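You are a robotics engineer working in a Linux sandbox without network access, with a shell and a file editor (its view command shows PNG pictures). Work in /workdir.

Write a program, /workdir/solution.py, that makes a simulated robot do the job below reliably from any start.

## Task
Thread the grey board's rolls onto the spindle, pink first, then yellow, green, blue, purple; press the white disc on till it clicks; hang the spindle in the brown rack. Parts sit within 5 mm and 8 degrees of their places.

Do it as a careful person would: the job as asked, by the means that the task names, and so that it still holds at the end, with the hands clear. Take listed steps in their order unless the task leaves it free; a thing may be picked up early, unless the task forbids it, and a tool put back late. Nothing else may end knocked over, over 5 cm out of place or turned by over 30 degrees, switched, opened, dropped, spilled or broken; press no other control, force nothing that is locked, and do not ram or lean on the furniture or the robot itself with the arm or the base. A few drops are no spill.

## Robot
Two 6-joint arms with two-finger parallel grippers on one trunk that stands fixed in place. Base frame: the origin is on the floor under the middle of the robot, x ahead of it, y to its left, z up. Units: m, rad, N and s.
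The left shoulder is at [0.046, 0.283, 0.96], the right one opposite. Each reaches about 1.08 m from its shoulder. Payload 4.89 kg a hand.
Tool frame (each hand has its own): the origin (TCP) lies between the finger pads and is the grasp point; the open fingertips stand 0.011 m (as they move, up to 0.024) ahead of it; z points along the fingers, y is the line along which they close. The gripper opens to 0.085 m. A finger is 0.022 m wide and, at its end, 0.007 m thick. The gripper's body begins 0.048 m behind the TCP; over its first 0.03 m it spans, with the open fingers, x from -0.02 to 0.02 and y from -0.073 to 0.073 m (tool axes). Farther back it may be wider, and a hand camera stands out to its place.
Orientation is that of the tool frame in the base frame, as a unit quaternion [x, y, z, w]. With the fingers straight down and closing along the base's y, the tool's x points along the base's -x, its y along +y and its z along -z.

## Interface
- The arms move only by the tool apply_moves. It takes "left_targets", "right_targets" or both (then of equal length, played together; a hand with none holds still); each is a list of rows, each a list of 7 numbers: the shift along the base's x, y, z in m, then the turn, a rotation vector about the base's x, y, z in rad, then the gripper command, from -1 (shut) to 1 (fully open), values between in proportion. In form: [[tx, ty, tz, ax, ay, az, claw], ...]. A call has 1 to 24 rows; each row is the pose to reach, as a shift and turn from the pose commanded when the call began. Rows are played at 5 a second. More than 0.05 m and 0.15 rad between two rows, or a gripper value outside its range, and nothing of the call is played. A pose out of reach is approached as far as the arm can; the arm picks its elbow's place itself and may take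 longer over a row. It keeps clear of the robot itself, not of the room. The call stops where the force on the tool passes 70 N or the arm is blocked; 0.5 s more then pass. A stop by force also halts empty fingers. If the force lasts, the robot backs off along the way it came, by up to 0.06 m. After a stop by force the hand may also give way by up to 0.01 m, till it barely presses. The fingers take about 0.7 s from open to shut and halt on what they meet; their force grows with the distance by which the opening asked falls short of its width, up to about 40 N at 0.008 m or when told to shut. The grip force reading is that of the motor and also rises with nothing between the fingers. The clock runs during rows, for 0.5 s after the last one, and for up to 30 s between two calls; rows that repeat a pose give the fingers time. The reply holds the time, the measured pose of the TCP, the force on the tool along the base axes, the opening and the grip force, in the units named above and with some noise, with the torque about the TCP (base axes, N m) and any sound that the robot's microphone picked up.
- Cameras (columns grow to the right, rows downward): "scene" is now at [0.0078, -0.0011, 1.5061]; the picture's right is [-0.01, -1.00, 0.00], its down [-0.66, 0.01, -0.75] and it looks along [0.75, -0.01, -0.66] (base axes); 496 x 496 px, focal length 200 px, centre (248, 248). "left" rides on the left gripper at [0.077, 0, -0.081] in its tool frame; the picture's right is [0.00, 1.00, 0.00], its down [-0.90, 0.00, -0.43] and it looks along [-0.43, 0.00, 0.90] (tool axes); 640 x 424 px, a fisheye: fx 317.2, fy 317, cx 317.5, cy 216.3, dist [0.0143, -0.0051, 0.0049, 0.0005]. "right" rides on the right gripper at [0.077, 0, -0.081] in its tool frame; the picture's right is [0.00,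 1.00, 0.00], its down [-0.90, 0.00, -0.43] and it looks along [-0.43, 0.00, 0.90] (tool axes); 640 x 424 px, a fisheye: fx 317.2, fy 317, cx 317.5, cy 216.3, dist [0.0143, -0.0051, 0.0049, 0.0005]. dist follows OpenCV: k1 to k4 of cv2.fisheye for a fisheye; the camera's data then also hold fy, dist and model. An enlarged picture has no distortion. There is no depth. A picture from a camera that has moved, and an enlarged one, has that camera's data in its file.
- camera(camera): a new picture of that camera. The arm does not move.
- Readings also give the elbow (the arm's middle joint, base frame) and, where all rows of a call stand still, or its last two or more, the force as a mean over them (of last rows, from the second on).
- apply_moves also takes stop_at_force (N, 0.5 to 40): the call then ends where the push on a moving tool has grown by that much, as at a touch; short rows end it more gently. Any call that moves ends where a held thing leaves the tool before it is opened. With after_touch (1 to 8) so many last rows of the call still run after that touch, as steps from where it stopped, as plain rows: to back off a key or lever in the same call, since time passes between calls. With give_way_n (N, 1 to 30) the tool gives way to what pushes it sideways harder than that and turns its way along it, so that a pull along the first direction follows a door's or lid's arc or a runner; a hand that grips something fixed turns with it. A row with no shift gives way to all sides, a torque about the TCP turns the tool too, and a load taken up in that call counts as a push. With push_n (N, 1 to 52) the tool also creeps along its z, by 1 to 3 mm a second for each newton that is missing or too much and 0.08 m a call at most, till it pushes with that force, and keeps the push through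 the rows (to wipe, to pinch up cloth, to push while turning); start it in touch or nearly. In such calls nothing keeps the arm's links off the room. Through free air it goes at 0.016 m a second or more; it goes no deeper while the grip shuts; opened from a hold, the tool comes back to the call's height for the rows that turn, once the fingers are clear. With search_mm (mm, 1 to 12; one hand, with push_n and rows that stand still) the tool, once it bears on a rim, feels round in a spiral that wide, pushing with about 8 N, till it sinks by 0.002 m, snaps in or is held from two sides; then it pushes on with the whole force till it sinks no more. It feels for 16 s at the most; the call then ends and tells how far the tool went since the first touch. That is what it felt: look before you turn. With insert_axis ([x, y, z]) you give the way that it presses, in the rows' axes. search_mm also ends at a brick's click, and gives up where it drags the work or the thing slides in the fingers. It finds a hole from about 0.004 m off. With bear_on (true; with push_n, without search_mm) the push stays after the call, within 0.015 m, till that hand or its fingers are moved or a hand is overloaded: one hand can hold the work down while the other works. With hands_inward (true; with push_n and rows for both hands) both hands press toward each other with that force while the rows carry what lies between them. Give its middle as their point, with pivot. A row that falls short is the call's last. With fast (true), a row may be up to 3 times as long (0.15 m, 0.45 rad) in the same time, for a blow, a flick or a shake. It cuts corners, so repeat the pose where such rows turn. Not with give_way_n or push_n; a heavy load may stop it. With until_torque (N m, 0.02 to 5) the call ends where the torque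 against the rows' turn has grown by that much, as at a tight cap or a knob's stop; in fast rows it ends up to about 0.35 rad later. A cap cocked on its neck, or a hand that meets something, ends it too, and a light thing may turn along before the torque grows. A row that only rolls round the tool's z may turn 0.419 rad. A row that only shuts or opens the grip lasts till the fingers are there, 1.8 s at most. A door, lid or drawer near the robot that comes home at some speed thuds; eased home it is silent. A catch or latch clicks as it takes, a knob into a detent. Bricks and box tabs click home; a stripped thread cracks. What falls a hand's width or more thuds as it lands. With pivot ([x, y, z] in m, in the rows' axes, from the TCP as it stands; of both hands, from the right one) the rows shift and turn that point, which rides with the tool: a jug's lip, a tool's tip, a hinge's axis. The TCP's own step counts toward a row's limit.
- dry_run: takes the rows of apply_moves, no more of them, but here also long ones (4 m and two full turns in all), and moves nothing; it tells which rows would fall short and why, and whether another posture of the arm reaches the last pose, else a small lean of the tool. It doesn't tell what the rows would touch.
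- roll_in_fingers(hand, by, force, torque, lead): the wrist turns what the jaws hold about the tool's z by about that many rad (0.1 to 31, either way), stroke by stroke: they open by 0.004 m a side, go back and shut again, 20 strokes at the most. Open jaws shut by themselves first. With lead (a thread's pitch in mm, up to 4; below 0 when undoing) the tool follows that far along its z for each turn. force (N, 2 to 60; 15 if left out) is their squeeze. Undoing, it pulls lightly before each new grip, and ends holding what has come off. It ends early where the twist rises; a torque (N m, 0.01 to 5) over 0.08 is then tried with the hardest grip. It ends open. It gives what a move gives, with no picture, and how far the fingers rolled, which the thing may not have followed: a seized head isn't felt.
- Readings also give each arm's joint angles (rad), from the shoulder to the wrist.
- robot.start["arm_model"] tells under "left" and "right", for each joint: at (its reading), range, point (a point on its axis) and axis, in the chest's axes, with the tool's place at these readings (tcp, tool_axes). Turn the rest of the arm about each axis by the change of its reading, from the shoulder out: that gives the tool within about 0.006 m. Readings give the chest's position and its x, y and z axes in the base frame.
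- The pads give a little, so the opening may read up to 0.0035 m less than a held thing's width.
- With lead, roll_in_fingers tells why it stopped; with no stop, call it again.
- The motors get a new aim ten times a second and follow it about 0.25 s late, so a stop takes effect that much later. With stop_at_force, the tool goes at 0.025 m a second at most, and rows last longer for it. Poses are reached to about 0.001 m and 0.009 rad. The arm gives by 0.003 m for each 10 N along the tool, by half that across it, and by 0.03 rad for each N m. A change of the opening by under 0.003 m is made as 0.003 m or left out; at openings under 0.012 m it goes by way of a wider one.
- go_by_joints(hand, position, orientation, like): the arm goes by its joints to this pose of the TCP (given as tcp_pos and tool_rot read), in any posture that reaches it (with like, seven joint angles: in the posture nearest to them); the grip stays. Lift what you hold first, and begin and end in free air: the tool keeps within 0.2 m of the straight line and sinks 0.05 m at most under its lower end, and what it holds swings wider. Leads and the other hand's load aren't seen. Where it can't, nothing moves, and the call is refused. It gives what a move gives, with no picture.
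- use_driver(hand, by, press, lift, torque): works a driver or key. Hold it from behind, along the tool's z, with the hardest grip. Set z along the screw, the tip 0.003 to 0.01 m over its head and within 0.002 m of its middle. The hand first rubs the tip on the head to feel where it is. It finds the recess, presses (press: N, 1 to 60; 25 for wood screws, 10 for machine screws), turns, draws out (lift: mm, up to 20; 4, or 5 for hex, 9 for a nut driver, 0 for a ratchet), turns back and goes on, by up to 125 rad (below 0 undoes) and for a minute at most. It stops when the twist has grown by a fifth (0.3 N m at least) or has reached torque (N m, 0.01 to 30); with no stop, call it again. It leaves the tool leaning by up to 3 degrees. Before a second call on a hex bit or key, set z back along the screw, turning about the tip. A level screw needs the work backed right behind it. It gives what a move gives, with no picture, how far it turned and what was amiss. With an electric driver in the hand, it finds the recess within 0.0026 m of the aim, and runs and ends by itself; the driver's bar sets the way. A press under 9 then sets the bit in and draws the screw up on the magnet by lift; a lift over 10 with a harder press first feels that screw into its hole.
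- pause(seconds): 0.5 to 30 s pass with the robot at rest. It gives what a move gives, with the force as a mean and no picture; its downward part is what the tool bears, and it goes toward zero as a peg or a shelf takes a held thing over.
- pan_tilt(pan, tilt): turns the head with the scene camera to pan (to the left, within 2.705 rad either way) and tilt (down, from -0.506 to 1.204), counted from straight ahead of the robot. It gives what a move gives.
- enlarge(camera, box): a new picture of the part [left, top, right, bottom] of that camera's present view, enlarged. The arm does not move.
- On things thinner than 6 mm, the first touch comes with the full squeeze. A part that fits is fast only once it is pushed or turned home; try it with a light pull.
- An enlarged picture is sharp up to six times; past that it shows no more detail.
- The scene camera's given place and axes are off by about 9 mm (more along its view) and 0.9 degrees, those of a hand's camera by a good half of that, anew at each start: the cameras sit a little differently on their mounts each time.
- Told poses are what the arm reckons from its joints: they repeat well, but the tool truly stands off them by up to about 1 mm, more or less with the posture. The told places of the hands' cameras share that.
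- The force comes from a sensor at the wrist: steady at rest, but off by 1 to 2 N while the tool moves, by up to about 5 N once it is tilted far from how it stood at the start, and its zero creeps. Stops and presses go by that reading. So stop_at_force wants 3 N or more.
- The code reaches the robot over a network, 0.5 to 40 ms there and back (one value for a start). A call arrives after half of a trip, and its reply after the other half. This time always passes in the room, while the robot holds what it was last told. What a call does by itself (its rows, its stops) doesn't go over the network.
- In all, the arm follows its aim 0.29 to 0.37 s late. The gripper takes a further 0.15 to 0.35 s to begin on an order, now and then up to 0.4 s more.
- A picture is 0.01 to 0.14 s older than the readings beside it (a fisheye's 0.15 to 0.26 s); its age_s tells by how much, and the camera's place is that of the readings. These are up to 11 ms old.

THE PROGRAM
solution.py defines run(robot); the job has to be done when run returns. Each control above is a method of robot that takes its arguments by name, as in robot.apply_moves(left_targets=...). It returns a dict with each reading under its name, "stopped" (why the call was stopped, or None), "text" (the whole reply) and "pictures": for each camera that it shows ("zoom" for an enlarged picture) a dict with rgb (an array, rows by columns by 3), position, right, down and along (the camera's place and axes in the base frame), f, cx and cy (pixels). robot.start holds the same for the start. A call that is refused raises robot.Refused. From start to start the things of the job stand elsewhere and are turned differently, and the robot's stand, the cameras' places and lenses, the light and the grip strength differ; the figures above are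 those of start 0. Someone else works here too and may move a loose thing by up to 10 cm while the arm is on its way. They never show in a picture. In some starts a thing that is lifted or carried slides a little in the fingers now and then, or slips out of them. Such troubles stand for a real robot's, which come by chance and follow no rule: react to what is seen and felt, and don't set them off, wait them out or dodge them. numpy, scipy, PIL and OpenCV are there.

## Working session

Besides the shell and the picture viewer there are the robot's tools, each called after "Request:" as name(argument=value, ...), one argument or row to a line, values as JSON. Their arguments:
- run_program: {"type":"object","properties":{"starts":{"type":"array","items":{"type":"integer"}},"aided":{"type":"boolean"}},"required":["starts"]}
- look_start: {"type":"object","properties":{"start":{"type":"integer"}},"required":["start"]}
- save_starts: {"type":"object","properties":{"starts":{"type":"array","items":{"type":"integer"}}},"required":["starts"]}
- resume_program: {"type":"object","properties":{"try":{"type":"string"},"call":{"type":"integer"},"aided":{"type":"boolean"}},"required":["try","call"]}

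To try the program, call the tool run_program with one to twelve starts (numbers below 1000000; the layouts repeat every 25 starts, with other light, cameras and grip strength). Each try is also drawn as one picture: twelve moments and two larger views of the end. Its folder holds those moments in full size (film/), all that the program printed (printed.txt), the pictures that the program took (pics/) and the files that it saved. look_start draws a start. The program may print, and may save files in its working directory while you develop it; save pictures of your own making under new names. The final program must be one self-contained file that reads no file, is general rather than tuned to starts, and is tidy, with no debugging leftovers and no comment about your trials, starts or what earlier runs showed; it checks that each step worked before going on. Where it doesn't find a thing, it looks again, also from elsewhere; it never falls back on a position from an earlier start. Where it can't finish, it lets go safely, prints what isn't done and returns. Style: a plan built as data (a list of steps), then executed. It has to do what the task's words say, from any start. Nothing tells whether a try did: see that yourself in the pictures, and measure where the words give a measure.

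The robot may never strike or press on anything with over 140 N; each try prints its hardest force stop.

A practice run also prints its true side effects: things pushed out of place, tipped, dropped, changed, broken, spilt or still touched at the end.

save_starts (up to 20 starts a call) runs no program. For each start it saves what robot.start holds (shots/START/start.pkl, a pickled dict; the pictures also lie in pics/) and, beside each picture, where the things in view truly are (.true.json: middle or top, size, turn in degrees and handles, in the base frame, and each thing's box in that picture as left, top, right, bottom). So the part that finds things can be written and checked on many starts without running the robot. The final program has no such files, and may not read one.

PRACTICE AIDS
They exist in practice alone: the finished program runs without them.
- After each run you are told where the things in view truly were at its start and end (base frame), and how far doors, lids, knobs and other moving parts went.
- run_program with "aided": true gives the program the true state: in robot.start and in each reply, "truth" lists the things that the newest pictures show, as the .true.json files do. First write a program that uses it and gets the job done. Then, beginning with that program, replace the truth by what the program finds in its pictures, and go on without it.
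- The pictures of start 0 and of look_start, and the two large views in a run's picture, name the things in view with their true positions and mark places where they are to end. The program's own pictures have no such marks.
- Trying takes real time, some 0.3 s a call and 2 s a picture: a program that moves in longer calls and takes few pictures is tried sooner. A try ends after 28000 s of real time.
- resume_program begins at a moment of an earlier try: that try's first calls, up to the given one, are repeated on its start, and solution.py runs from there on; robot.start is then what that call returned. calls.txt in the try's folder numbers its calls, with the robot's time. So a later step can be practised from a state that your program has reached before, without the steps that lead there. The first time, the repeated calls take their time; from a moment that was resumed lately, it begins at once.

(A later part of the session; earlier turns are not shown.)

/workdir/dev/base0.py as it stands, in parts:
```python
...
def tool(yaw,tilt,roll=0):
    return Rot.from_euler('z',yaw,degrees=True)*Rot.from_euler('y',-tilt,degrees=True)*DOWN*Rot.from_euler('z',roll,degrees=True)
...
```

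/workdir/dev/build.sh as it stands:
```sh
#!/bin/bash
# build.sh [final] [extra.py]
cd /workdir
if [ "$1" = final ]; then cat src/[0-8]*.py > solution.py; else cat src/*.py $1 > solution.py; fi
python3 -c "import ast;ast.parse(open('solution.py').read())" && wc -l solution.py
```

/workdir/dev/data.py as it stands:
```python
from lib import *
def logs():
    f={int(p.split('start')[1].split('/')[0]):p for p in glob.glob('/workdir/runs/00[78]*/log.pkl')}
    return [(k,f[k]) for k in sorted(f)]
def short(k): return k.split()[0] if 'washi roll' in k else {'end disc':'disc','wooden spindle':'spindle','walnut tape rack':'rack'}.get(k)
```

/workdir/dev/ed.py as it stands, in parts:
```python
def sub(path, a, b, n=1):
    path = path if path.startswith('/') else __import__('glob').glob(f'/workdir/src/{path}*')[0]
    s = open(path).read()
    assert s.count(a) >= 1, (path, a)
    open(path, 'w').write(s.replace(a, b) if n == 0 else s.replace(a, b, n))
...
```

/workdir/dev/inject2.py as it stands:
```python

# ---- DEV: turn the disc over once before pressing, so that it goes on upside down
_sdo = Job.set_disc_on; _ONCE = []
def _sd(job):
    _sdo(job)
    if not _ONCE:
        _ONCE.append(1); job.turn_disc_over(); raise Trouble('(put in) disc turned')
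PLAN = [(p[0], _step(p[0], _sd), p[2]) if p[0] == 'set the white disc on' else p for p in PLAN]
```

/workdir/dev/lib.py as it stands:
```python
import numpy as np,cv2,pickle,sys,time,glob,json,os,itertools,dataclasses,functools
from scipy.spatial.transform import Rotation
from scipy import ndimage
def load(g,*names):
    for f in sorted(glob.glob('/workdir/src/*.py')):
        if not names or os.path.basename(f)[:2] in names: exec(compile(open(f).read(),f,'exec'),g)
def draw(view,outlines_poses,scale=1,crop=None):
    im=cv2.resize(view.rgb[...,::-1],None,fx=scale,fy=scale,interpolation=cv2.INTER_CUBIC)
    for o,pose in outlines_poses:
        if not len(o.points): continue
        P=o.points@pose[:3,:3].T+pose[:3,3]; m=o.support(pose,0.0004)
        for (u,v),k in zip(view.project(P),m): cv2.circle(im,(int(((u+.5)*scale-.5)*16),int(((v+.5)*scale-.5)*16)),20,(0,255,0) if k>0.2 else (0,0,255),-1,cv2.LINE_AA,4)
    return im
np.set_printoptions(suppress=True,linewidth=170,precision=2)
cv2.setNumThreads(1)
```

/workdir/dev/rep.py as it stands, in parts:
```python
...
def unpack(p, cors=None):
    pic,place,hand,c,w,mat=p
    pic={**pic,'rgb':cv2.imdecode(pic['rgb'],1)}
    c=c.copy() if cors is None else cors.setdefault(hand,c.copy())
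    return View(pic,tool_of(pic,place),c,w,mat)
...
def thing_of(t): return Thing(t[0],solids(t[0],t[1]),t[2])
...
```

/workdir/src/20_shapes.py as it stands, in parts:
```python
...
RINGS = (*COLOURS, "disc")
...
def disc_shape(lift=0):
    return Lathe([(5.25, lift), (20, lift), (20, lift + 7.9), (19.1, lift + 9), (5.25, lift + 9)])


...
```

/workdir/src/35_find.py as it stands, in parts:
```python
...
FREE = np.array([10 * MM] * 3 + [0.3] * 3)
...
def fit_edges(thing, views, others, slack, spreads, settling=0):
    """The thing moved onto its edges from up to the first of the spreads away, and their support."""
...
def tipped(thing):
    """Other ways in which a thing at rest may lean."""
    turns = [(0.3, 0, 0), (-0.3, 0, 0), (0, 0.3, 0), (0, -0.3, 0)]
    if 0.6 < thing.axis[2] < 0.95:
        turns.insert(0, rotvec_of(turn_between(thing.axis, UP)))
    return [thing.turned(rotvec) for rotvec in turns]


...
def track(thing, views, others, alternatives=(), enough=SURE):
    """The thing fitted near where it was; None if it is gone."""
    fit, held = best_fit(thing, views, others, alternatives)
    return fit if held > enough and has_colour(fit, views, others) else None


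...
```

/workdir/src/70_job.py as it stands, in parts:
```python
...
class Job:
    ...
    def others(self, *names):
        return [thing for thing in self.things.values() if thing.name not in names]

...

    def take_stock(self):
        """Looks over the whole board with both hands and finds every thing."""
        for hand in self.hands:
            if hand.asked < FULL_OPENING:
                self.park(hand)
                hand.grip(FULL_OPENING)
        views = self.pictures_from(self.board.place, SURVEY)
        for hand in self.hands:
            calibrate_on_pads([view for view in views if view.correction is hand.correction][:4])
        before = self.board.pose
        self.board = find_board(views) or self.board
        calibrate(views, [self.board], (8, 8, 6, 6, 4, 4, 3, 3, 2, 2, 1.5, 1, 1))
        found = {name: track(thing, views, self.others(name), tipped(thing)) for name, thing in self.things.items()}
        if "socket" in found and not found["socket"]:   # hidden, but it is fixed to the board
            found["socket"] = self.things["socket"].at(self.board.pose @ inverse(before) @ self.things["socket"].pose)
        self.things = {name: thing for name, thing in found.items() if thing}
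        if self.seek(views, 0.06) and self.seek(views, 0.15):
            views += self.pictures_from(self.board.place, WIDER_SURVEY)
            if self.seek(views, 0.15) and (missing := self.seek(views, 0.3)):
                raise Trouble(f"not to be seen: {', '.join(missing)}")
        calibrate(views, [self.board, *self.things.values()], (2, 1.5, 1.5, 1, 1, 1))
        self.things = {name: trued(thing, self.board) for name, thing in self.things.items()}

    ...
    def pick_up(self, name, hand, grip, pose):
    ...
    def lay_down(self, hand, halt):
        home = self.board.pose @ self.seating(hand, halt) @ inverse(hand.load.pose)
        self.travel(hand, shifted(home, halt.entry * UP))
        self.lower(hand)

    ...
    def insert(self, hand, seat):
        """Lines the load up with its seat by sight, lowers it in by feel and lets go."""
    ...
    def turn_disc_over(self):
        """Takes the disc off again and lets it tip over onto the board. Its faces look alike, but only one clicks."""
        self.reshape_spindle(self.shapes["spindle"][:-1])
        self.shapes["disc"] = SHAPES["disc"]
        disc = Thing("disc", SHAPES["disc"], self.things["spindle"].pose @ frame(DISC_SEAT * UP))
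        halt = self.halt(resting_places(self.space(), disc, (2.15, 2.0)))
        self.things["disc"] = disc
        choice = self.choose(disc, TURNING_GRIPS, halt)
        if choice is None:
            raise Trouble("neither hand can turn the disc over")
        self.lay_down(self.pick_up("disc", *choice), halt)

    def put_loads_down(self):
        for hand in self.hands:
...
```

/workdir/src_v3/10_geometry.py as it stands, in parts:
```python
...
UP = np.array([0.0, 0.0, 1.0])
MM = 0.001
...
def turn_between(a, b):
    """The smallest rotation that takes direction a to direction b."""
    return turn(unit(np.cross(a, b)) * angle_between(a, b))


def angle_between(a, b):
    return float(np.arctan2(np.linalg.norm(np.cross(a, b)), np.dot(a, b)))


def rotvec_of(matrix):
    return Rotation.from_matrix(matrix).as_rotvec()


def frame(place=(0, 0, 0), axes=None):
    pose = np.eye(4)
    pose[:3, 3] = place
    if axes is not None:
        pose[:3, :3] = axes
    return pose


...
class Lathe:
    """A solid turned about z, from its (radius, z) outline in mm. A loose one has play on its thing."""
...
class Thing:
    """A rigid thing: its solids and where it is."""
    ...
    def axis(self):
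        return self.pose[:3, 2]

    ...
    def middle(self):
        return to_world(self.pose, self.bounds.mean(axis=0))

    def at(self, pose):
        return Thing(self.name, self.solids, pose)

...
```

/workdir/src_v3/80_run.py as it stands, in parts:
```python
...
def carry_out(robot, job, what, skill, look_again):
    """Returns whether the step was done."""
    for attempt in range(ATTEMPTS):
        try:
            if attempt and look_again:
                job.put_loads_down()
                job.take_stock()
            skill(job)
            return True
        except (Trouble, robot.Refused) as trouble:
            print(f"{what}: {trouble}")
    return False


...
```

```bash
cd /workdir; grep -n "set the white disc" runs/031_start35/log.txt | head -1; awk '/set the white disc/{f=1} f' runs/031_start35/log.txt | cut -c1-200 | head -75; cat src/90_debug.py
```

```text
80:== [160] set the white disc on
== [160] set the white disc on
  grasp disc right lean -15 cost 0.00
  [161] grip right 54.0 -> 55.1 0.1N
  [166] track#26 disc sup 0.65 n2 moved [0.5, 0.6, 0.4] turned 0.2 true@166 [0.8, 0.1, 0.1] tilt 0.2/0 
  [168] feel short 0.3 off [0.4, -0.2, 0.2] F [0.7, 0.3, 0.2]
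  [169] grip right 32.0 -> 38.9 36.4N
  [172] track#27 disc sup 0.53 n8 moved [0.1, 0.2, 0.0] turned 0.4 true@172 [1.0, 0.5, -1.0] tilt 0.5/0 
  [173] track#28 spindle sup 0.60 n1 moved [0.7, 0.1, 0.5] turned 0.0 true@173 [0.0, -0.1, 0.7] tilt 0.0/0 
  [175] apply_moves stopped=stopped in row 8 (right hand): TOUCH; the co {}
  [175] feel short 1.6 off [0.3, -0.0, 1.6] F [0.4, 0.4, 2.0]
  [176] grip right 47.9 -> 48.1 0.0N
  [178] track#29 disc sup 0.60 n1 moved [0.1, -0.0, 0.8] turned 0.0 true@178 [0.2, 0.9, -0.5] tilt 0.0/0 
  grasp disc right lean 60 cost 0.00
  [179] grip right 54.0 -> 53.9 0.1N
  [181] track#30 disc sup 0.48 n6 moved [1.6, 0.2, 1.4] turned 0.1 true@181 [1.6, 1.1, 0.1] tilt 0.1/0 
  [183] feel short 0.0 off [-0.1, 0.1, -0.1] F [-1.4, -0.1, 1.0]
  [184] grip right 32.0 -> 38.9 35.8N
  [190] apply_moves stopped=stopped in row 13 (right hand): TOUCH; the c {}
  [190] feel short 22.2 off [0.1, 0.1, 22.2] F [1.5, 0.6, 2.1]
  [191] grip right 47.9 -> 47.6 0.0N
!! [192] TROUBLE (put in) disc turned
  [196] grip right 85.0 -> 85.3 0.2N
  [222] track#31 rack sup 0.52 n6 moved [-0.2, -0.1, 0.9] turned 0.4 true@222 [0.1, 0.5, 0.6] tilt 0.4/0 
  [222] track#32 socket sup 0.44 n6 moved [-0.5, -1.0, 1.0] turned 1.9  
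  [222] track#33 spindle sup 0.45 n6 moved [-0.8, -0.4, -0.6] turned 0.3 true@222 [-0.8, -0.5, 0.1] tilt 0.3/0 
  [222] track#34 disc sup 0.43 n6 moved [0.9, 13.4, -11.4] turned 24.2 true@222 [0.2, 0.3, 1.1] tilt 147.2/180 
== [222] set the white disc on
  grasp disc right lean -15 cost 0.00
  [225] grip right 54.0 -> 54.5 0.1N
  [228] track#35 disc sup 0.48 n6 moved [-0.2, -0.2, 1.6] turned 41.4 true@228 [0.1, 0.3, 1.6] tilt 112.4/180 
!! [228] TROUBLE the disc lies otherwise than it seemed
  [231] grip right 85.0 -> 85.3 0.0N
  [257] track#36 rack sup 0.52 n6 moved [-0.1, 0.1, 0.5] turned 0.4 true@257 [0.2, 0.5, 0.5] tilt 0.4/0 
  [257] track#37 socket sup 0.45 n6 moved [-0.1, 0.2, 0.9] turned 2.0  
  [257] track#38 spindle sup 0.46 n6 moved [-0.4, -0.5, -0.1] turned 0.3 true@257 [-0.8, -0.3, 0.2] tilt 0.3/0 
  [257] track#39 disc sup 0.41 n6 moved [0.0, 1.6, -5.1] turned 30.0 true@257 [0.1, 1.9, -3.5] tilt 142.4/180 
== [257] set the white disc on
  grasp disc right lean -15 cost 0.00
  [260] grip right 54.0 -> 54.5 0.0N
  [263] track#40 disc sup 0.48 n6 moved [-0.0, -0.0, 2.3] turned 41.2 true@263 [0.2, 0.5, 1.6] tilt 112.9/180 
!! [263] TROUBLE the disc lies otherwise than it seemed
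  [266] grip right 85.0 -> 85.3 0.1N
  [292] track#41 rack sup 0.52 n6 moved [-0.4, -0.0, 0.6] turned 0.4 true@292 [0.0, 0.4, 0.6] tilt 0.4/0 
  [292] track#42 socket sup 0.44 n6 moved [-0.2, -0.2, 1.0] turned 1.9  
  [292] track#43 spindle sup 0.45 n6 moved [-0.2, -0.5, -0.3] turned 0.3 true@292 [-0.8, -0.3, 0.0] tilt 0.3/0 
  [292] track#44 disc sup 0.41 n6 moved [-0.2, 1.2, -5.2] turned 29.7 true@292 [-0.0, 1.6, -3.6] tilt 142.6/180 
== [292] set the white disc on
  grasp disc right lean -15 cost 0.00
  [295] grip right 54.0 -> 54.5 0.1N
  [298] track#45 disc sup 0.47 n6 moved [0.0, 0.1, 2.4] turned 41.8 true@298 [0.1, 0.5, 1.7] tilt 111.8/180 
!! [298] TROUBLE the disc lies otherwise than it seemed
  [301] grip right 85.0 -> 85.3 0.1N
  [327] track#46 rack sup 0.52 n6 moved [0.1, -0.1, 0.4] turned 0.4 true@327 [0.3, 0.3, 0.4] tilt 0.4/0 
  [327] track#47 socket sup 0.44 n6 moved [0.1, 0.1, 0.8] turned 2.7  
  [327] track#48 spindle sup 0.46 n6 moved [-0.2, -0.7, -0.2] turned 0.3 true@327 [-0.7, -0.5, -0.0] tilt 0.3/0 
  [327] track#49 disc sup 0.44 n6 moved [0.1, 0.8, -4.5] turned 33.2 true@327 [0.2, 1.3, -2.9] tilt 145.0/180 
== [327] set the white disc on
  grasp disc right lean -15 cost 0.00
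  [330] grip right 54.0 -> 54.5 0.1N
  [333] track#50 disc sup 0.48 n6 moved [-0.1, 0.0, 2.3] turned 41.2 true@333 [0.1, 0.4, 1.6] tilt 113.1/180 
!! [333] TROUBLE the disc lies otherwise than it seemed
  [336] grip right 85.0 -> 85.3 0.1N
  [362] track#51 rack sup 0.52 n6 moved [-0.3, 0.1, 0.6] turned 0.4 true@362 [0.2, 0.4, 0.4] tilt 0.4/0 
  [362] track#52 socket sup 0.43 n6 moved [-0.2, 0.3, 1.0] turned 1.5  
  [362] track#53 spindle sup 0.46 n6 moved [-0.2, -0.2, -0.1] turned 0.2 true@362 [-0.8, -0.3, 0.0] tilt 0.2/0 
  [362] track#54 disc sup 0.43 n6 moved [-0.1, 1.2, -4.6] turned 31.4 true@362 [0.0, 1.6, -3.0] tilt 144.4/180 
== [362] set the white disc on
  grasp disc right lean -15 cost 0.00
  [365] grip right 54.0 -> 54.5 0.1N
  [368] track#55 disc sup 0.45 n6 moved [0.0, 0.1, -1.5] turned 14.2 true@368 [0.1, 0.6, -2.2] tilt 168.3/180 
  [370] feel short 0.2 off [-0.4, -0.3, 0.3] F [-0.4, -0.2, 0.5]
  [371] grip right 32.0 -> 39.1 36.0N
  [374] track#56 disc sup 0.44 n8 moved [0.7, 0.9, 0.9] turned 13.3 true@374 [-0.0, 0.4, -1.4] tilt 166.5/168 
  [376] track#57 disc sup 0.44 n8 moved [0.2, 0.0, -0.3] turned 0.6 true@376 [0.5, 0.3, -1.5] tilt 179.5/178 
  [377] track#58 spindle sup 0.60 n1 moved [0.6, 0.6, -0.0] turned 0.0 true@377 [-0.2, 0.3, 0.1] tilt 0.0/0 


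# ================================================================ DEV ONLY
import pickle, time, traceback
_LOG = []; _N = [0]; _TRUTH = {}; _JOB = []; _KEEP = []; _FIRST = {}; _REST = set()
def _say(*a): _LOG.append(' '.join(str(x) for x in a))
def _mm(v): return np.round(np.asarray(v) * 1000, 1).tolist()
def _short(k): return k.split()[0] if 'washi roll' in k else {'end disc':'disc','wooden spindle':'spindle','walnut tape rack':'rack'}.get(k)
class _Spy:
    def __init__(s, robot): s.r = robot; s.start = robot.start; s.Refused = robot.Refused; s.n = 0
    def __getattr__(s, name):
        def call(**k):
            r = getattr(s.r, name)(**k); s.n += 1
            for t in r.get('truth') or []:
                n = _short(t['name']); j = _JOB[0]
                if n in _TRUTH and n in j.things and n in _REST:
                    d = np.array(t['centre']) - _TRUTH[n][1]['centre']
                    if np.abs(d).max() > .0015 or abs(t['tilt'] - _TRUTH[n][1]['tilt']) > 2 or n == 'rack' and abs(t['yaw'] - _TRUTH[n][1]['yaw']) > 1.5: _say(f"!! [{_TRUTH[n][0]}-{s.n}] SHIFT {n} {_mm(d)} yaw {t['yaw'] - _TRUTH[n][1]['yaw']} tilt {t['tilt']}")
                (_REST.add if n in j.things else _REST.discard)(n)
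                if _short(t['name']): _TRUTH[_short(t['name'])] = (s.n, t); _FIRST.setdefault(_short(t['name']), t)
            odd = {q: r[q] for q in r if 'sound' in q or 'heard' in q or 'mic' in q}
            if r.get('stopped') or odd or 'click' in r['text'] or 'thud' in r['text']: _say(f'  [{s.n}] {name} stopped={str(r.get("stopped")).replace("the force on the tool changed by as much as was asked", "TOUCH")[:44 if "as much as was asked" in str(r.get("stopped")) else 300]}', odd)
            return r
        return call
_fit = fit_edges; _LAST = []
def fit_edges(thing, views, others, slack, spread, *a):
    r = _fit(thing, views, others, slack, spread, *a); _LAST.append(r); return r
def _overlay(view, things, others, name):
    im = view.rgb[..., ::-1].copy()
    for t in things:
        for o in outlines_of(t, [view], others):
            for (u, v), k in zip(view.project(to_world(t.pose, o.points)), o.match(t.pose, .5 * MM).merit):
                cv2.circle(im, (int(u * 16), int(v * 16)), 22, (0, 255, 0) if k > .2 else (0, 0, 255), -1, cv2.LINE_AA, 4)
    cv2.imwrite(name, im)
def _truth(t, n=None):
    if t.name not in _TRUTH: return ''
    k, tr = _TRUTH[t.name]
    return f"true@{k} {_mm(t.middle - tr['centre'])} tilt {np.degrees(angle_between(t.axis, UP)):.1f}/{tr['tilt']}"
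_track = track
def track(thing, views, others, *a, **k):
    _LAST.clear(); r = _track(thing, views, others, *a, **k); t, held = ([f for f in _LAST if f[0] is r] or [max(_LAST, key=lambda f: f[1])])[0]; _N[0] += 1
    _say(f'  [{_JOB[1].n}] track#{_N[0]} {thing.name} sup {held:.2f} n{len(_LAST)} moved {_mm(t.middle - thing.middle)} turned {np.degrees(angle_between(t.axis, thing.axis)):.1f}', _truth(t), '' if r else 'LOST')
    if len(views) == 1:
        _overlay(views[0], [t], others, f'dbg_{_N[0]:02d}_{thing.name}.jpg')
        _KEEP.append((_N[0], _pack(views[0]), [(x.name, len(x.solids), x.pose) for x in (thing, t, *others)], [x.pose for x in (a[0] if a else [])], {}, _TRUTH.get(thing.name)))
    return r
_search = search
def search(thing, views, *a, **k):
    _LAST.clear(); r = _search(thing, views, *a, **k)
    _say(f'  search {thing.name}', sorted([round(h, 2) for _, h in _LAST])[::-1][:4], 'NONE' if not r else f'at {_mm(r[0][0].middle)} ' + _truth(r[0][0]))
    return r
_vinit = View.__init__
def _vi(self, picture, place, correction, opening, *a, **k):
    _vinit(self, picture, place, correction, opening, *a, **k); self._args = (picture, place, correction, opening)
View.__init__ = _vi
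def _pack(v):
    p, place, c, w = v._args
    return ({**p, 'rgb': cv2.imencode('.png', p['rgb'])[1]}, place, 'left' if c is _JOB[0].hands[0].correction else 'right', c.copy(), w, v.mat_colour)
def _wrap(cls, name, after=None, before=None):
    f = getattr(cls, name)
    def g(self, *a, **k):
        if before: before(self, *a, **k)
        r = f(self, *a, **k)
        if after: after(self, r, *a, **k)
        return r
    setattr(cls, name, g)
_wrap(Hand, 'feel', lambda h, r, goal, force, **k: _say(f'  [{_JOB[1].n}] feel short {r * 1000:.1f} off {_mm((h.pose - goal)[:3, 3])} F {h.force.round(1).tolist()}'))
_wrap(Hand, 'grip', lambda h, r, w: _say(f'  [{_JOB[1].n}] grip {h.name} {w * 1000:.1f} -> {h.opening * 1000:.1f} {h.reading[h.name + "_finger_force"]}N'))
_wrap(Hand, 'press', lambda h, r, *a: _say(f'  [{_JOB[1].n}] pressed'))
_SURVEYS = []
_wrap(Job, 'pictures_from', lambda j, r, *a, **k: _SURVEYS.append([_pack(v) for v in r]))
_choose = choose_grasp
def choose_grasp(space, hands, thing, grips, seat):
    r = _choose(space, hands, thing, grips, seat)
    if thing is _JOB[0].things.get(thing.name): _say('  grasp', thing.name, r and f'{r[0].name} lean {np.degrees(np.arctan2(-r[1].pose[2, 0], -r[1].pose[2, 2])):.0f} cost {r[1].cost:.2f}')
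    return r
_tinit = Trouble.__init__
def _ti(self, *a): _tinit(self, *a); _say(f'!! [{_JOB[1].n}] TROUBLE', *a)
Trouble.__init__ = _ti
_jinit = Job.__init__
def _ji(self, robot): _JOB[:] = [self, robot]; _jinit(self, robot)
Job.__init__ = _ji
def _step(what, step):
    def g(job): _say(f'== [{_JOB[1].n}] {what}'); return step(job)
    return g
PLAN = [(p[0], _step(p[0], p[1]), *p[2:]) for p in PLAN]
_run = run
def run(robot):
    t0 = time.process_time()
    try:
        _run(_Spy(robot))
        if '_extra' in globals(): _extra(*_JOB)
    except Exception as e:
        _say(traceback.format_exc()[-900:] if not isinstance(e, Trouble) else ''); print('EXC', repr(e)[:150])
    _say('cpu', round(time.process_time() - t0), 'calls', _JOB[1].n, [_mm(h.correction) for h in _JOB[0].hands])
    open('log.txt', 'w').write('\n'.join(_LOG) + '\n')
    pickle.dump(dict(surveys=_SURVEYS, tracks=_KEEP, truth=_TRUTH, first=_FIRST, things=[(x.name, len(x.solids), x.pose) for x in _JOB[0].things.values()], board=_JOB[0].board.pose), open('dbg.pkl', 'wb'))
```

```bash
cd /workdir; awk '/set the white disc/{f=1} f' runs/031_start47/log.txt | cut -c1-170 | head -110; cat dev/rep.py
```

```text
== [163] set the white disc on
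  grasp disc right lean -15 cost 0.00
  [164] grip right 54.0 -> 55.2 0.1N
  [169] track#27 disc sup 0.65 n2 moved [0.3, 0.7, 0.6] turned 0.2 true@169 [0.3, 0.5, -0.0] tilt 0.2/0 
  [171] feel short -0.5 off [-0.3, 0.5, -0.4] F [-0.3, -1.0, 0.4]
  [172] grip right 32.0 -> 39.1 24.3N
  [177] track#28 disc sup 0.58 n2 moved [0.8, -0.0, 0.4] turned 0.8 true@177 [0.3, -0.8, -1.1] tilt 0.9/0 
  [178] track#29 spindle sup 0.63 n1 moved [0.2, -0.3, -0.2] turned 0.0 true@178 [0.4, -0.8, -0.1] tilt 0.0/0 
  [180] apply_moves stopped=stopped in row 8 (right hand): TOUCH; the co {}
  [180] feel short 2.7 off [-0.2, 0.5, 2.7] F [0.5, 0.5, 0.7]
  [181] grip right 47.9 -> 48.0 0.1N
  [183] track#30 disc sup 0.61 n1 moved [-0.1, 0.4, 1.5] turned 0.0 true@183 [0.4, -0.4, -0.7] tilt 0.0/0 
  grasp disc right lean 60 cost 0.00
  [184] grip right 54.0 -> 54.0 0.0N
  [187] track#31 disc sup 0.45 n6 moved [1.4, 1.7, 2.1] turned 0.1 true@187 [1.8, 0.9, -0.0] tilt 0.1/0 
  [189] feel short -0.1 off [0.1, -0.3, -0.3] F [2.0, 2.1, -0.4]
  [190] grip right 32.0 -> 38.9 24.0N
  [196] apply_moves stopped=stopped in row 12 (right hand): TOUCH; the c {}
  [196] feel short 22.9 off [0.9, 0.1, 22.9] F [-0.7, 3.0, -1.2]
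  [197] grip right 47.9 -> 48.0 0.0N
!! [198] TROUBLE (put in) disc turned
  [199] grip left 85.0 -> 85.2 0.0N
  [203] grip right 85.0 -> 84.7 0.1N
  [228] track#32 rack sup 0.49 n6 moved [-0.1, 0.0, 1.4] turned 0.4 true@228 [0.1, 0.3, 0.8] tilt 0.4/0 
  [228] track#33 socket sup 0.45 n6 moved [0.8, -0.1, 1.1] turned 1.6  
  [228] track#34 spindle sup 0.45 n6 moved [-0.0, 0.4, 0.3] turned 0.2 true@228 [0.4, -0.4, 0.2] tilt 0.2/0 
  [228] track#35 disc sup 0.46 n6 moved [-0.4, -14.2, -14.1] turned 38.3 true@228 [-0.2, -1.1, -1.3] tilt 160.9/180 
== [228] set the white disc on
  grasp disc right lean -15 cost 0.00
  [230] grip right 54.0 -> 54.0 0.1N
  [233] track#36 disc sup 0.64 n2 moved [0.2, 0.6, 1.9] turned 15.4 true@233 [0.1, -0.4, -0.2] tilt 175.3/180 
  [235] feel short 0.6 off [-0.4, -0.1, 0.7] F [-0.5, 0.2, 0.8]
  [236] grip right 32.0 -> 39.6 28.7N
  [240] track#37 disc sup 0.54 n8 moved [-1.9, -1.7, -5.1] turned 1.0 true@240 [-1.6, -1.9, -6.3] tilt 179.0/180 
  [241] track#38 spindle sup 0.63 n1 moved [-0.2, -0.1, -0.6] turned 0.0 true@241 [0.3, -0.4, -0.2] tilt 0.0/0 
  [243] apply_moves stopped=stopped in row 5 (right hand): TOUCH; the co {}
  [243] feel short 17.1 off [-0.9, 0.1, 17.1] F [0.1, 0.3, 0.9]
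  [248] track#39 disc sup 0.55 n8 moved [2.2, -0.3, 2.4] turned 10.5 true@248 [-0.8, 0.6, -3.9] tilt 169.6/180 
  [252] track#40 disc sup 0.55 n8 moved [-0.8, -1.6, -2.5] turned 10.0 true@252 [-0.5, -1.2, -6.1] tilt 169.8/169 
  [256] track#41 disc sup 0.55 n8 moved [2.2, -0.2, 2.2] turned 9.9 true@256 [-0.9, -0.0, -4.0] tilt 170.2/179 
  [260] track#42 disc sup 0.56 n8 moved [-0.9, -1.6, -2.7] turned 9.9 true@260 [-1.1, -2.0, -6.1] tilt 169.9/169 
  [264] track#43 disc sup 0.55 n8 moved [2.2, -0.2, 2.3] turned 9.8 true@264 [-1.0, -0.2, -4.2] tilt 170.2/178 
  [268] track#44 disc sup 0.54 n8 moved [-0.7, -1.4, -2.3] turned 10.7 true@268 [-0.2, -1.6, -5.5] tilt 169.2/169 
  [272] track#45 disc sup 0.54 n8 moved [2.2, -0.3, 2.0] turned 10.1 true@272 [-0.7, 0.1, -3.1] tilt 170.2/179 
!! [272] TROUBLE the disc does not go home on the spindle
  [275] apply_moves stopped=stopped in row 12 (right hand): TOUCH; the c {}
  [275] feel short 29.1 off [0.1, 0.1, 29.1] F [-0.8, -0.9, 0.3]
  [276] grip right 47.9 -> 48.0 0.0N
  [280] grip right 85.0 -> 84.7 0.0N
  [305] track#46 rack sup 0.49 n6 moved [0.0, -0.2, 0.9] turned 0.3 true@305 [0.2, 0.1, 0.6] tilt 0.3/0 
  [305] track#47 socket sup 0.46 n6 moved [0.0, -0.1, 0.9] turned 1.9  
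  [305] track#48 spindle sup 0.44 n6 moved [0.3, -0.2, 0.2] turned 0.2 true@305 [0.6, -0.6, -0.1] tilt 0.2/0 
  [305] track#49 disc sup 0.61 n2 moved [-0.5, -0.7, -0.5] turned 0.4 true@305 [-0.2, -0.2, -0.6] tilt 179.5/180 
== [305] set the white disc on
  grasp disc right lean -15 cost 0.00
  [307] grip right 54.0 -> 54.0 0.1N
  [310] track#50 disc sup 0.70 n2 moved [0.3, 1.2, -0.3] turned 0.5 true@310 [0.2, 1.0, -0.9] tilt 179.5/180 
  [312] feel short 0.6 off [-0.1, -0.4, 0.7] F [-0.7, -0.3, 0.3]
  [313] grip right 32.0 -> 38.9 24.4N
  [318] track#51 disc sup 0.51 n8 moved [-1.9, -1.8, -5.3] turned 1.5 true@318 [-1.9, -2.4, -6.4] tilt 178.3/180 
  [319] track#52 spindle sup 0.64 n1 moved [-0.7, -0.4, -0.4] turned 0.0 true@319 [-0.1, -0.9, -0.3] tilt 0.0/0 
  [321] apply_moves stopped=stopped in row 5 (right hand): TOUCH; the co {}
  [321] feel short 17.0 off [0.1, -0.2, 17.0] F [0.1, 0.6, 0.9]
  [324] track#53 disc sup 0.53 n8 moved [0.2, 0.1, 0.5] turned 0.5 true@324 [-1.9, -1.7, -6.1] tilt 179.4/179 
  [325] track#54 spindle sup 0.64 n1 moved [0.3, 0.0, 0.1] turned 0.0 true@325 [0.2, -0.9, -0.2] tilt 0.0/0 
  [327] apply_moves stopped=stopped in row 5 (right hand): TOUCH; the co {}
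  [327] feel short 17.4 off [0.0, 0.1, 17.4] F [0.2, 0.6, 1.1]
  [332] track#55 disc sup 0.54 n8 moved [1.7, -0.9, 2.6] turned 10.6 true@332 [-0.7, -0.0, -2.7] tilt 169.4/178 
  [336] track#56 disc sup 0.54 n8 moved [-1.0, -1.2, -2.5] turned 9.2 true@336 [-1.1, -1.2, -5.5] tilt 171.0/171 
  [340] track#57 disc sup 0.54 n8 moved [1.8, -0.8, 2.2] turned 9.1 true@340 [-0.6, 0.1, -3.0] tilt 170.7/179 
  [344] track#58 disc sup 0.51 n8 moved [0.1, 0.0, 0.3] turned 0.4 true@344 [-0.5, 0.2, -2.4] tilt 179.5/171 
  [345] track#59 spindle sup 0.58 n1 moved [-0.2, 0.3, -0.1] turned 0.0 true@345 [0.1, -0.6, -0.3] tilt 0.0/0 
  [347] apply_moves stopped=stopped in row 7 (right hand): TOUCH; the co {}
  [347] feel short 11.6 off [-0.5, 0.0, 11.6] F [0.1, 2.0, -0.3]
  [350] track#60 disc sup 0.52 n8 moved [-0.4, -0.6, 0.1] turned 0.3 true@350 [0.4, -0.3, -2.0] tilt 179.5/174 
  [351] track#61 spindle sup 0.57 n1 moved [1.3, -0.3, 0.3] turned 0.0 true@351 [1.4, -0.8, -0.0] tilt 0.0/0 
  [353] apply_moves stopped=stopped in row 5 (right hand): TOUCH; the co {}
  [353] feel short 21.2 off [0.6, -0.4, 21.2] F [0.3, 1.0, 1.2]
  [356] track#62 disc sup 0.52 n8 moved [0.0, -0.0, 0.0] turned 0.0 true@356 [-0.4, -0.7, -2.5] tilt 179.6/174 
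  [357] track#63 spindle sup 0.58 n1 moved [-1.1, -0.3, -0.2] turned 0.0 true@357 [0.2, -1.1, -0.3] tilt 0.0/0 
  [359] apply_moves stopped=stopped in row 6 (right hand): TOUCH; the co {}
  [359] feel short 13.1 off [-0.1, 0.2, 13.1] F [0.2, 1.6, 0.0]
!! [360] TROUBLE the disc does not go home on the spindle
  [365] apply_moves stopped=stopped in row 5 (right hand): the held thing left the tool; the commanded pose is now the measured one {}
!! [365] TROUBLE the disc slipped out of the fingers
  [368] grip right 85.0 -> 84.7 0.1N
  [393] track#64 rack sup 0.49 n6 moved [-0.2, 0.1, 1.6] turned 0.4 true@393 [-0.0, 0.3, 1.0] tilt 0.4/0 
  [393] track#65 socket sup 0.46 n6 moved [-0.1, 0.2, 1.7] turned 1.4  
  [393] track#66 spindle sup 0.46 n6 moved [0.7, 0.7, 0.4] turned 0.2 true@393 [-0.1, -0.4, 0.2] tilt 0.2/0 
  search disc [0.62] at [740.9, -279.3, 763.5] true@393 [-0.1, -0.3, 0.5] tilt 0.9/180
== [393] set the white disc on
  grasp disc right lean -15 cost 0.00
  [395] grip right 54.0 -> 54.0 0.0N
  [398] track#67 disc sup 0.64 n2 moved [0.5, 0.6, 0.2] turned 0.2 true@398 [0.5, 0.4, -0.0] tilt 0.2/180 
  [400] feel short 0.1 off [0.0, -0.1, 0.1] F [-0.6, -0.3, 0.4]
  [401] grip right 32.0 -> 40.1 31.9N
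  [406] track#68 disc sup 0.59 n2 moved [0.3, 0.1, -0.0] turned 0.7 true@406 [0.1, -0.2, -0.5] tilt 0.5/180 
  [407] track#69 spindle sup 0.62 n1 moved [-0.3, -0.2, -0.4] turned 0.0 true@407 [-0.4, -0.6, -0.1] tilt 0.0/0 
  [409] feel short 1.2 off [0.2, -0.0, 1.2] F [-0.5, 1.0, 2.5]
  [410] grip right 49.1 -> 49.7 0.1N
  [412] track#70 disc sup 0.62 n1 moved [0.3, 0.1, 0.5] turned 0.0 true@412 [-0.1, -0.4, 0.4] tilt 0.0/180 
== [412] press the disc till it clicks
  grasp spindle left lean -0 cost 0.00
  [416] grip left 18.0 -> 18.0 0.0N
  [420] track#71 spindle sup 0.56 n1 moved [1.2, 0.3, 0.5] turned 0.0 true@420 [0.9, -0.3, 0.3] tilt 0.0/0 
  [423] apply_moves stopped=stopped in row 3 (left hand): TOUCH; the com {}
  [423] feel short 4.4 off [-1.3, -0.3, 4.4] F [0.4, 0.4, 0.7]
  [437] apply_moves stopped=stopped in row 3 (left hand): the held thing left the tool; the commanded pose is now the measured one {}
  [438] pressed
  grasp disc right lean 60 cost 0.00
from lib import *
load(globals(),'00','10','20','30','35','40','50','60')
def unpack(p, cors=None):
    pic,place,hand,c,w,mat=p
    pic={**pic,'rgb':cv2.imdecode(pic['rgb'],1)}
    c=c.copy() if cors is None else cors.setdefault(hand,c.copy())
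    return View(pic,tool_of(pic,place),c,w,mat)
def tool_of(picture,place):
    if np.shape(place)==(4,4): return place
    axes = turn(rotvec_of(np.column_stack([picture["right"], picture["down"], picture["along"]])))
    return frame(place, axes @ CAMERA_MOUNT[:3, :3].T)
def solids(name,n):
    if name!='spindle' or n==1: return SHAPES[name]
    return (SHAPES['spindle']+[roll_shape(c,16+15*i) for i,c in enumerate(COLOURS)]+[disc_shape(94)])[:n]
def thing_of(t): return Thing(t[0],solids(t[0],t[1]),t[2])
def mm(v): return np.round(np.asarray(v)*1000,1).tolist()
def crop(view,point,half,size=260,things=()):
    u,v=view.project(np.asarray(point)[None])[0]; r=half*view.focal[0]/np.linalg.norm(view.eye-point); s=size/(2*r)
    M=np.array([[s,0,size/2-s*u],[0,s,size/2-s*v]]); im=cv2.warpAffine(view.rgb[...,::-1],M,(size,size),flags=cv2.INTER_CUBIC)
    for t in things:
        for o in outlines_of(t,[view]):
            for p,k in zip(view.project(to_world(t.pose,o.points)),o.match(t.pose,.5*MM).merit):
                q=(M@[*p,1]*16).astype(int); cv2.circle(im,tuple(q.tolist()),20,(0,255,0) if k>.2 else (0,0,255),-1,cv2.LINE_AA,4)
    return im
def sheet(ims,cols,path):
    ims=ims+[ims[0]*0]*(-len(ims)%cols); cv2.imwrite(path,np.vstack([np.hstack(ims[i:i+cols]) for i in range(0,len(ims),cols)]))
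```

```bash
cd /workdir/dev; cat lib.py | head -30; cat t_re.py; ls ../runs | tr '\n' ' '
```

```text
import numpy as np,cv2,pickle,sys,time,glob,json,os,itertools,dataclasses,functools
from scipy.spatial.transform import Rotation
from scipy import ndimage
def load(g,*names):
    for f in sorted(glob.glob('/workdir/src/*.py')):
        if not names or os.path.basename(f)[:2] in names: exec(compile(open(f).read(),f,'exec'),g)
def draw(view,outlines_poses,scale=1,crop=None):
    im=cv2.resize(view.rgb[...,::-1],None,fx=scale,fy=scale,interpolation=cv2.INTER_CUBIC)
    for o,pose in outlines_poses:
        if not len(o.points): continue
        P=o.points@pose[:3,:3].T+pose[:3,3]; m=o.support(pose,0.0004)
        for (u,v),k in zip(view.project(P),m): cv2.circle(im,(int(((u+.5)*scale-.5)*16),int(((v+.5)*scale-.5)*16)),20,(0,255,0) if k>0.2 else (0,0,255),-1,cv2.LINE_AA,4)
    return im
np.set_printoptions(suppress=True,linewidth=170,precision=2)
cv2.setNumThreads(1)
# t_re.py run name : search for a thing in each later survey of a run
from t_find import *
r,n=sys.argv[1:3]
D=pickle.load(open(glob.glob(f'/workdir/runs/{r}/dbg.pkl')[0],'rb'))
tr=D['truth'][n][1]; c=np.array(tr['centre'])
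b=Thing('board',SHAPES['board'],D['board']); others=[thing_of(t) for t in D['things'] if t[0]!=n]
S=[s for s in D['surveys'] if len(s)>=9][1:3]
ims=[]
for s in S:
    V=[unpack(p) for p in s]; t0=time.time(); L.clear()
    R=search(Thing(n,solids(n,1),np.eye(4)),V,b,others,.06)
    print([(round(h,2),mm(f.middle-c),round(np.degrees(angle_between(f.axis,UP)))) for f,h in R],tr['tilt'],len(L),round(time.time()-t0))
    ims+=([crop(v,c,.05,things=[R[0][0]] if R else []) for v in V if v.shows(v.project(c[None]))[0]]+[np.zeros((260,260,3),np.uint8)]*6)[:6]
sheet(ims,6,'/tmp/m.jpg')
002_start1 004_start1 005_start2 006_start16 007_start0 007_start1 007_start10 007_start11 007_start12 007_start3 007_start4 007_start5 007_start6 007_start7 007_start8 007_start9 008_start13 008_start14 008_start15 008_start16 008_start17 008_start18 008_start19 008_start20 008_start21 008_start22 008_start23 008_start24 009_start1 010_start1 011_start1 012_start1 012_start2 012_start3 013_start0 013_start2 013_start3 013_start7 014_start0 014_start10 014_start13 014_start2 014_start24 014_start28 015_start0 015_start14 015_start16 015_start2 015_start20 015_start28 016_start0 017_start0 018_start0 019_start0 020_start0 021_start0 021_start14 021_start20 021_start4 021_start5 021_start6 022_start11 022_start12 022_start15 022_start6 022_start8 022_start9 023_start17 023_start18 023_start19 023_start21 023_start22 023_start23 023_start8 024_start19 024_start26 024_start32 024_start35 024_start38 024_start49 025_start27 025_start30 025_start34 025_start44 025_start50 025_start63 026_start44 027_start44 028_start44 029_start44 030_start44 031_start31 031_start35 031_start47 031_start50 
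```

```bash
cd /workdir/dev; cat > t_disc.py <<'E'
from rep import *
# refit every single-view disc track with other disc outlines
V={'top':[(5.25,0),(20,0),(20,7.9),(19.1,9),(5.25,9)],
   'sym':[(5.25,0),(19.1,0),(20,1.1),(20,7.9),(19.1,9),(5.25,9)],
   'sym2':[(5.25,0),(19.4,0),(20,.7),(20,8.3),(19.4,9),(5.25,9)],
   'plain':[(5.25,0),(20,0),(20,9),(5.25,9)]}
res={k:[] for k in V}
for f in sorted(glob.glob('/workdir/runs/02[1-5]*/dbg.pkl')+glob.glob('/workdir/runs/031*/dbg.pkl')):
    D=pickle.load(open(f,'rb')); cnt=0
    for n,p,ts,alts,_,tr in D['tracks']:
        if ts[0][0]!='disc' or not tr: continue
        cnt+=1
        if cnt>9: break
        v=unpack(p); c=np.array(tr[1]['centre']); tilt=tr[1]['tilt']
        t=thing_of(ts[1]); others=[thing_of(x) for x in ts[2:]]
        if min(tilt,180-tilt)>3 or np.linalg.norm(t.middle-c)>.012: continue
        held=np.linalg.norm(v.tool[:3,3]-c)<.03
        for k,o in V.items():
            s=Thing('disc',[Lathe(o)],frame(t.middle-[0,0,.0045]))
            s=s.at(frame(np.append(t.middle[:2],c[2]-.0045)))
            r,h=fit_edges(s,[v],others,FREE,[3*MM])
            res[k].append((held,tilt>90,h,*((r.middle-c)*1000),np.degrees(angle_between(r.axis,UP))))
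for k,a in res.items():
    a=np.array(a,float)
    for held in (0,1):
        for fl in (0,1):
            b=a[(a[:,0]==held)&(a[:,1]==fl)]
            if len(b): print(k,'held' if held else 'rest','flip' if fl else 'up  ',len(b),'sup %.3f'%b[:,2].mean(),'mean',b[:,3:].mean(0),'sd',b[:,3:].std(0))
E
export OMP_NUM_THREADS=1 OPENBLAS_NUM_THREADS=1; time python3 t_disc.py
```

```text
top rest up   61 sup 0.573 mean [ 0.17 -0.03  0.45  5.94] sd [0.61 0.67 0.65 5.19]
top rest flip 16 sup 0.611 mean [0.42 0.36 0.42 2.37] sd [0.62 0.92 0.84 3.71]
top held up   31 sup 0.529 mean [-0.1  -0.06 -0.82  2.76] sd [0.55 0.66 0.52 3.87]
top held flip 7 sup 0.559 mean [-0.26 -0.29 -0.74  3.38] sd [0.31 0.91 0.73 3.28]
sym rest up   61 sup 0.575 mean [ 0.04 -0.07  0.51  5.94] sd [0.83 0.66 0.65 5.62]
sym rest flip 16 sup 0.619 mean [0.24 0.09 0.68 2.5 ] sd [0.44 0.67 0.68 3.86]
sym held up   31 sup 0.521 mean [-0.06 -0.06 -0.64  3.09] sd [0.48 0.61 0.67 4.  ]
sym held flip 7 sup 0.556 mean [-0.23 -0.26 -0.63  3.2 ] sd [0.32 0.86 0.81 3.21]
sym2 rest up   61 sup 0.598 mean [-0.05 -0.14  0.26  6.92] sd [0.9  0.67 0.66 4.37]
sym2 rest flip 16 sup 0.618 mean [0.35 0.2  0.41 2.77] sd [0.48 0.82 0.57 3.33]
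sym2 held up   31 sup 0.494 mean [-0.05 -0.14 -1.23  5.9 ] sd [0.52 0.67 1.03 4.65]
sym2 held flip 7 sup 0.532 mean [-0.26 -0.34 -0.87  3.42] sd [0.38 0.84 0.84 3.13]
plain rest up   61 sup 0.676 mean [ 0.17  0.03 -1.16  4.61] sd [0.62 0.7  0.89 3.22]
plain rest flip 16 sup 0.667 mean [ 0.31  0.47 -0.67  2.72] sd [0.53 1.11 0.52 2.36]
plain held up   31 sup 0.521 mean [-0.11 -0.15 -2.55  6.9 ] sd [0.74 0.78 1.19 4.41]
plain held flip 7 sup 0.555 mean [-0.45 -0.45 -2.69  5.36] sd [0.45 1.02 1.3  3.36]
real	0m39.812s
user	0m36.068s
sys	0m2.069s
```

```bash
cd /workdir; grep -B8 -A12 "did not close" runs/031_start50/log.txt | cut -c1-170; echo; grep -B7 -A10 "did not close" runs/025_start34/log.txt | cut -c1-170; cat dev/ed.py
```

```text
== [201] thread the blue roll
  grasp blue right lean -25 cost 0.00
  [205] grip right 57.0 -> 57.3 0.0N
  [210] track#31 blue sup 0.77 n2 moved [0.4, -0.7, -0.3] turned 0.3 true@210 [1.0, -0.8, -0.7] tilt 0.3/0 
!! [211-212] SHIFT blue [50.0, 40.0, 0.0] yaw 2.0 tilt 0
  [212] feel short -0.1 off [-0.3, -0.2, -0.2] F [0.1, 1.8, 1.5]
  [213] grip right 35.0 -> 35.2 0.1N
  [214] grip right 57.0 -> 57.3 0.0N
!! [215] TROUBLE the fingers did not close on the blue
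  [216] grip left 85.0 -> 85.1 0.1N
  [221] grip right 85.0 -> 85.1 0.0N
  [246] track#32 rack sup 0.51 n6 moved [-0.2, 0.1, 0.4] turned 0.3 true@246 [0.1, -0.6, 0.0] tilt 0.3/0 
  [246] track#33 blue sup 0.08 n6 moved [-2.8, 8.7, -9.6] turned 16.3 true@246 [-51.8, -32.1, -10.0] tilt 16.3/0 LOST
  [246] track#34 purple sup 0.48 n6 moved [-0.2, 0.0, 0.1] turned 1.3 true@246 [0.5, -0.3, -0.3] tilt 1.3/0 
  [246] track#35 disc sup 0.45 n6 moved [-0.1, 0.1, 0.2] turned 1.0 true@246 [-0.0, -0.4, -0.3] tilt 155.7/25 
  [246] track#36 socket sup 0.46 n6 moved [-0.7, 0.4, 0.7] turned 2.3  
  [246] track#37 spindle sup 0.46 n6 moved [1.1, -0.6, 0.0] turned 0.2 true@246 [-0.3, -0.6, -0.1] tilt 0.2/0 
  search blue [0.6] at [798.5, -5.1, 765.8] true@246 [0.5, -0.1, -0.2] tilt 0.6/0
== [246] thread the blue roll
  grasp blue right lean -25 cost 0.00
  [248] grip right 57.0 -> 57.3 0.1N

  grasp disc left lean -15 cost 0.00
  [325] grip left 54.0 -> 55.2 0.1N
  [330] track#56 disc sup 0.65 n2 moved [0.6, 0.9, 0.2] turned 0.2 true@330 [0.9, 0.7, -0.2] tilt 0.2/0 
!! [331-332] SHIFT disc [-32.0, -50.0, 0.0] yaw 0.0 tilt 0
  [332] feel short 0.6 off [-0.7, 0.3, 0.8] F [-0.5, 0.4, -0.7]
  [333] grip left 32.0 -> 32.4 0.0N
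  [334] grip left 54.0 -> 54.5 0.1N
!! [335] TROUBLE the fingers did not close on the disc
  [338] grip left 85.0 -> 85.1 0.0N
  [363] track#57 rack sup 0.54 n6 moved [0.0, 0.2, 0.4] turned 0.3 true@363 [1.0, 0.5, 0.0] tilt 0.3/0 
  [363] track#58 disc sup 0.07 n6 moved [-10.1, -12.0, -8.3] turned 19.2 true@363 [22.8, 38.7, -8.7] tilt 19.2/0 LOST
  [363] track#59 socket sup 0.45 n6 moved [-0.1, 0.2, 0.9] turned 2.4  
  [363] track#60 spindle sup 0.46 n6 moved [0.5, 0.0, 0.0] turned 0.3 true@363 [-0.1, 1.0, -0.5] tilt 0.3/0 
  search disc [0.57] at [717.8, -57.1, 763.1] true@363 [-0.2, -0.1, 0.1] tilt 0.8/0
== [363] set the white disc on
  grasp disc left lean -15 cost 0.00
  [364] grip left 54.0 -> 54.5 0.0N
  [368] track#61 disc sup 0.65 n2 moved [0.5, 1.3, -0.0] turned 0.2 true@368 [0.3, 1.3, -0.2] tilt 0.2/0 
def sub(path, a, b, n=1):
    path = path if path.startswith('/') else __import__('glob').glob(f'/workdir/src/{path}*')[0]
    s = open(path).read()
    assert s.count(a) >= 1, (path, a)
    open(path, 'w').write(s.replace(a, b) if n == 0 else s.replace(a, b, n))
def between(path, a, b, new):
    path = path if path.startswith('/') else __import__('glob').glob(f'/workdir/src/{path}*')[0]
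    s = open(path).read(); i = s.index(a); j = s.index(b, i) if b else len(s)
    open(path, 'w').write(s[:i] + new + s[j:])
```

```bash
cd /workdir; rm -rf src_v4; cp -r src src_v4; cd dev; cat > /tmp/e.py <<'E'
from ed import *
sub('20','''Lathe([(5.25, lift), (20, lift), (20, lift + 7.9), (19.1, lift + 9), (5.25, lift + 9)])''',
'''Lathe([(r, z + lift) for r, z in ((5.25, 0), (19.1, 0), (20, 1.1), (20, 7.9), (19.1, 9), (5.25, 9))])''')
sub('35','''    if 0.6 < thing.axis[2] < 0.95:
        turns.insert(0, rotvec_of(turn_between(thing.axis, UP)))''','''    if 0.6 < abs(thing.axis[2]) < 0.95:
        turns.insert(0, rotvec_of(turn_between(thing.axis, np.sign(thing.axis[2]) * UP)))''')
sub('70','''        self.lay_down(self.pick_up("disc", *choice), halt)
''','''        self.lay_down(self.pick_up("disc", *choice), halt)
        del self.things["disc"]
''')
sub('70','''    def take_stock(self):
        """Looks over the whole board with both hands and finds every thing."""''','''    def take_stock(self, forget=()):
        """Looks over the whole board with both hands and finds every thing; those named in forget, from scratch."""''')
sub('70','''        found = {name: track(thing, views, self.others(name), tipped(thing)) for name, thing in self.things.items()}
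''','''        found = {thing.name: track(thing, views, self.others(thing.name), tipped(thing))
                 for thing in self.others(*forget)}
''')
sub('80','''                job.take_stock()''','''                job.take_stock(forget=() if attempt % 2 else RINGS)''')
E
python3 /tmp/e.py 2>&1 || PYTHONPATH=. python3 /tmp/e.py; cd ..; dev/build.sh dev/inject2.py; cd dev; export OMP_NUM_THREADS=1 OPENBLAS_NUM_THREADS=1; cat t_find.py; (time python3 t_find.py old) 2>&1 | tail -40 | cut -c1-200
```

```text
Traceback (most recent call last):
  File "/tmp/e.py", line 1, in <module>
    from ed import *
ModuleNotFoundError: No module named 'ed'
1786 solution.py
# t_find.py old | run-prefixes ; env ONLY=disc,socket
from rep import *
from data import logs, short
import rep
from multiprocessing import Pool
L=[]; _f=fit_edges
def fe(*a):
    r=_f(*a); L.append(r); return r
rep.fit_edges=fe
NAMES=("rack", "spindle", *COLOURS, "disc", "socket")
def one(f):
    t0=time.time(); C={'left':np.zeros(7),'right':np.zeros(7)}
    if f.endswith('log.pkl'):
        Lg,T=pickle.load(open(f,'rb')); T={short(n):t for n,t in T.items() if short(n)}
        V=[View(l['pic'],tool_of(l['pic'],l['pos']),C[l['hand']],l['w'],np.full(3,100.)) for l in Lg if l['tag']=='survey']
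        b=None
    else:
        D=pickle.load(open(f,'rb')); V=[unpack(p,C) for p in [s for s in D['surveys'] if len(s)>=9][0]]; T=D['first']
    for h in C: calibrate_on_pads([v for v in V if v.correction is C[h]][:4])
    b=find_board(V); calibrate(V,[b],[8,8,6,6,4,4,3,3,2,2,1.5,1,1])
    for v in V: v.balance(b)
    found=[]; res={}
    for n in os.environ.get('ONLY',','.join(NAMES)).split(','):
        L.clear(); t=(search(Thing(n,SHAPES[n],np.eye(4)),V,b,found,0.15 if n=='spindle' else .06) or [[None]])[0][0]
        tr=T.get(n)
        if t is None: res[n]=[max([h for _,h in L],default=0),0,99,99,99,99]; continue
        found.append(t); h=[h for x,h in L if x is t][0]
        e=(t.middle-tr['centre'])*1000 if tr else to_local(b.pose,t.place)*1000*np.sign(b.pose[0,0])-[20.5,75.3,0]
        res[n]=[h,max([h for x,h in L if np.linalg.norm(x.middle-t.middle)>.02],default=0),*e,np.degrees(np.arccos(abs(t.axis[2])))-(min(tr["tilt"],180-tr["tilt"]) if tr else 0)]
    return f.split('/')[-2],res,time.time()-t0
if __name__=='__main__':
    fs=[f for _,f in logs()] if sys.argv[1]=='old' else [f for a in sys.argv[1:] for f in sorted(glob.glob(f'/workdir/runs/{a}/dbg.pkl'))]
    with Pool(2) as p: R=p.map(one,fs,1)
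    print('time',np.mean([r[2] for r in R]))
    for n in R[0][1]:
        A=np.array([r[1][n] for r in R]); bad=(np.abs(A[:,2:5]).max(1)>2.5)|(np.abs(A[:,5])>6); G=A[~bad] if (~bad).any() else A
        print(n,'edge',G[:,0].min().round(2),np.median(G[:,0]).round(2),'rival',G[:,1].max().round(2),'err',G[:,2:].mean(0).round(1),G[:,2:].std(0).round(1))
        for r,a in zip(np.array([r[0] for r in R])[bad],A[bad][:8]): print('    BAD',r,a)
time 19.178866773843765
rack edge 0.44 0.48 rival 0.0 err [ 0.1 -0.1  0.5  0.3] [0.6 0.5 0.5 0.2]
spindle edge 0.43 0.48 rival 0.26 err [ 0.  -0.2  0.2  0.1] [0.4 0.4 0.5 0.3]
pink edge 0.46 0.5 rival 0.0 err [ 0.1 -0.3  0.4  1.7] [0.5 0.5 0.6 0.7]
yellow edge 0.47 0.52 rival 0.0 err [ 0.1 -0.1 -0.2  1.5] [0.5 0.8 0.6 0.9]
green edge 0.47 0.52 rival 0.0 err [-0.1 -0.   0.3  1. ] [0.4 0.6 0.7 0.7]
blue edge 0.45 0.57 rival 0.0 err [ 0.2 -0.1  0.1  0.6] [0.6 0.7 0.7 0.8]
purple edge 0.43 0.49 rival 0.0 err [ 0.1 -0.2  0.3  1.7] [0.3 0.5 0.6 0.9]
disc edge 0.43 0.52 rival 0.22 err [-0.  -0.5  0.3  0.4] [0.6 0.6 0.5 0.7]
socket edge 0.36 0.42 rival 0.31 err [-0.4 -0.8  0.4  0.9] [0.2 0.7 0.4 0.3]
    BAD 007_start5 [ 0.45  0.   -0.44 -2.53  0.32  0.73]

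real	3m59.911s
user	7m27.887s
sys	0m7.854s
```

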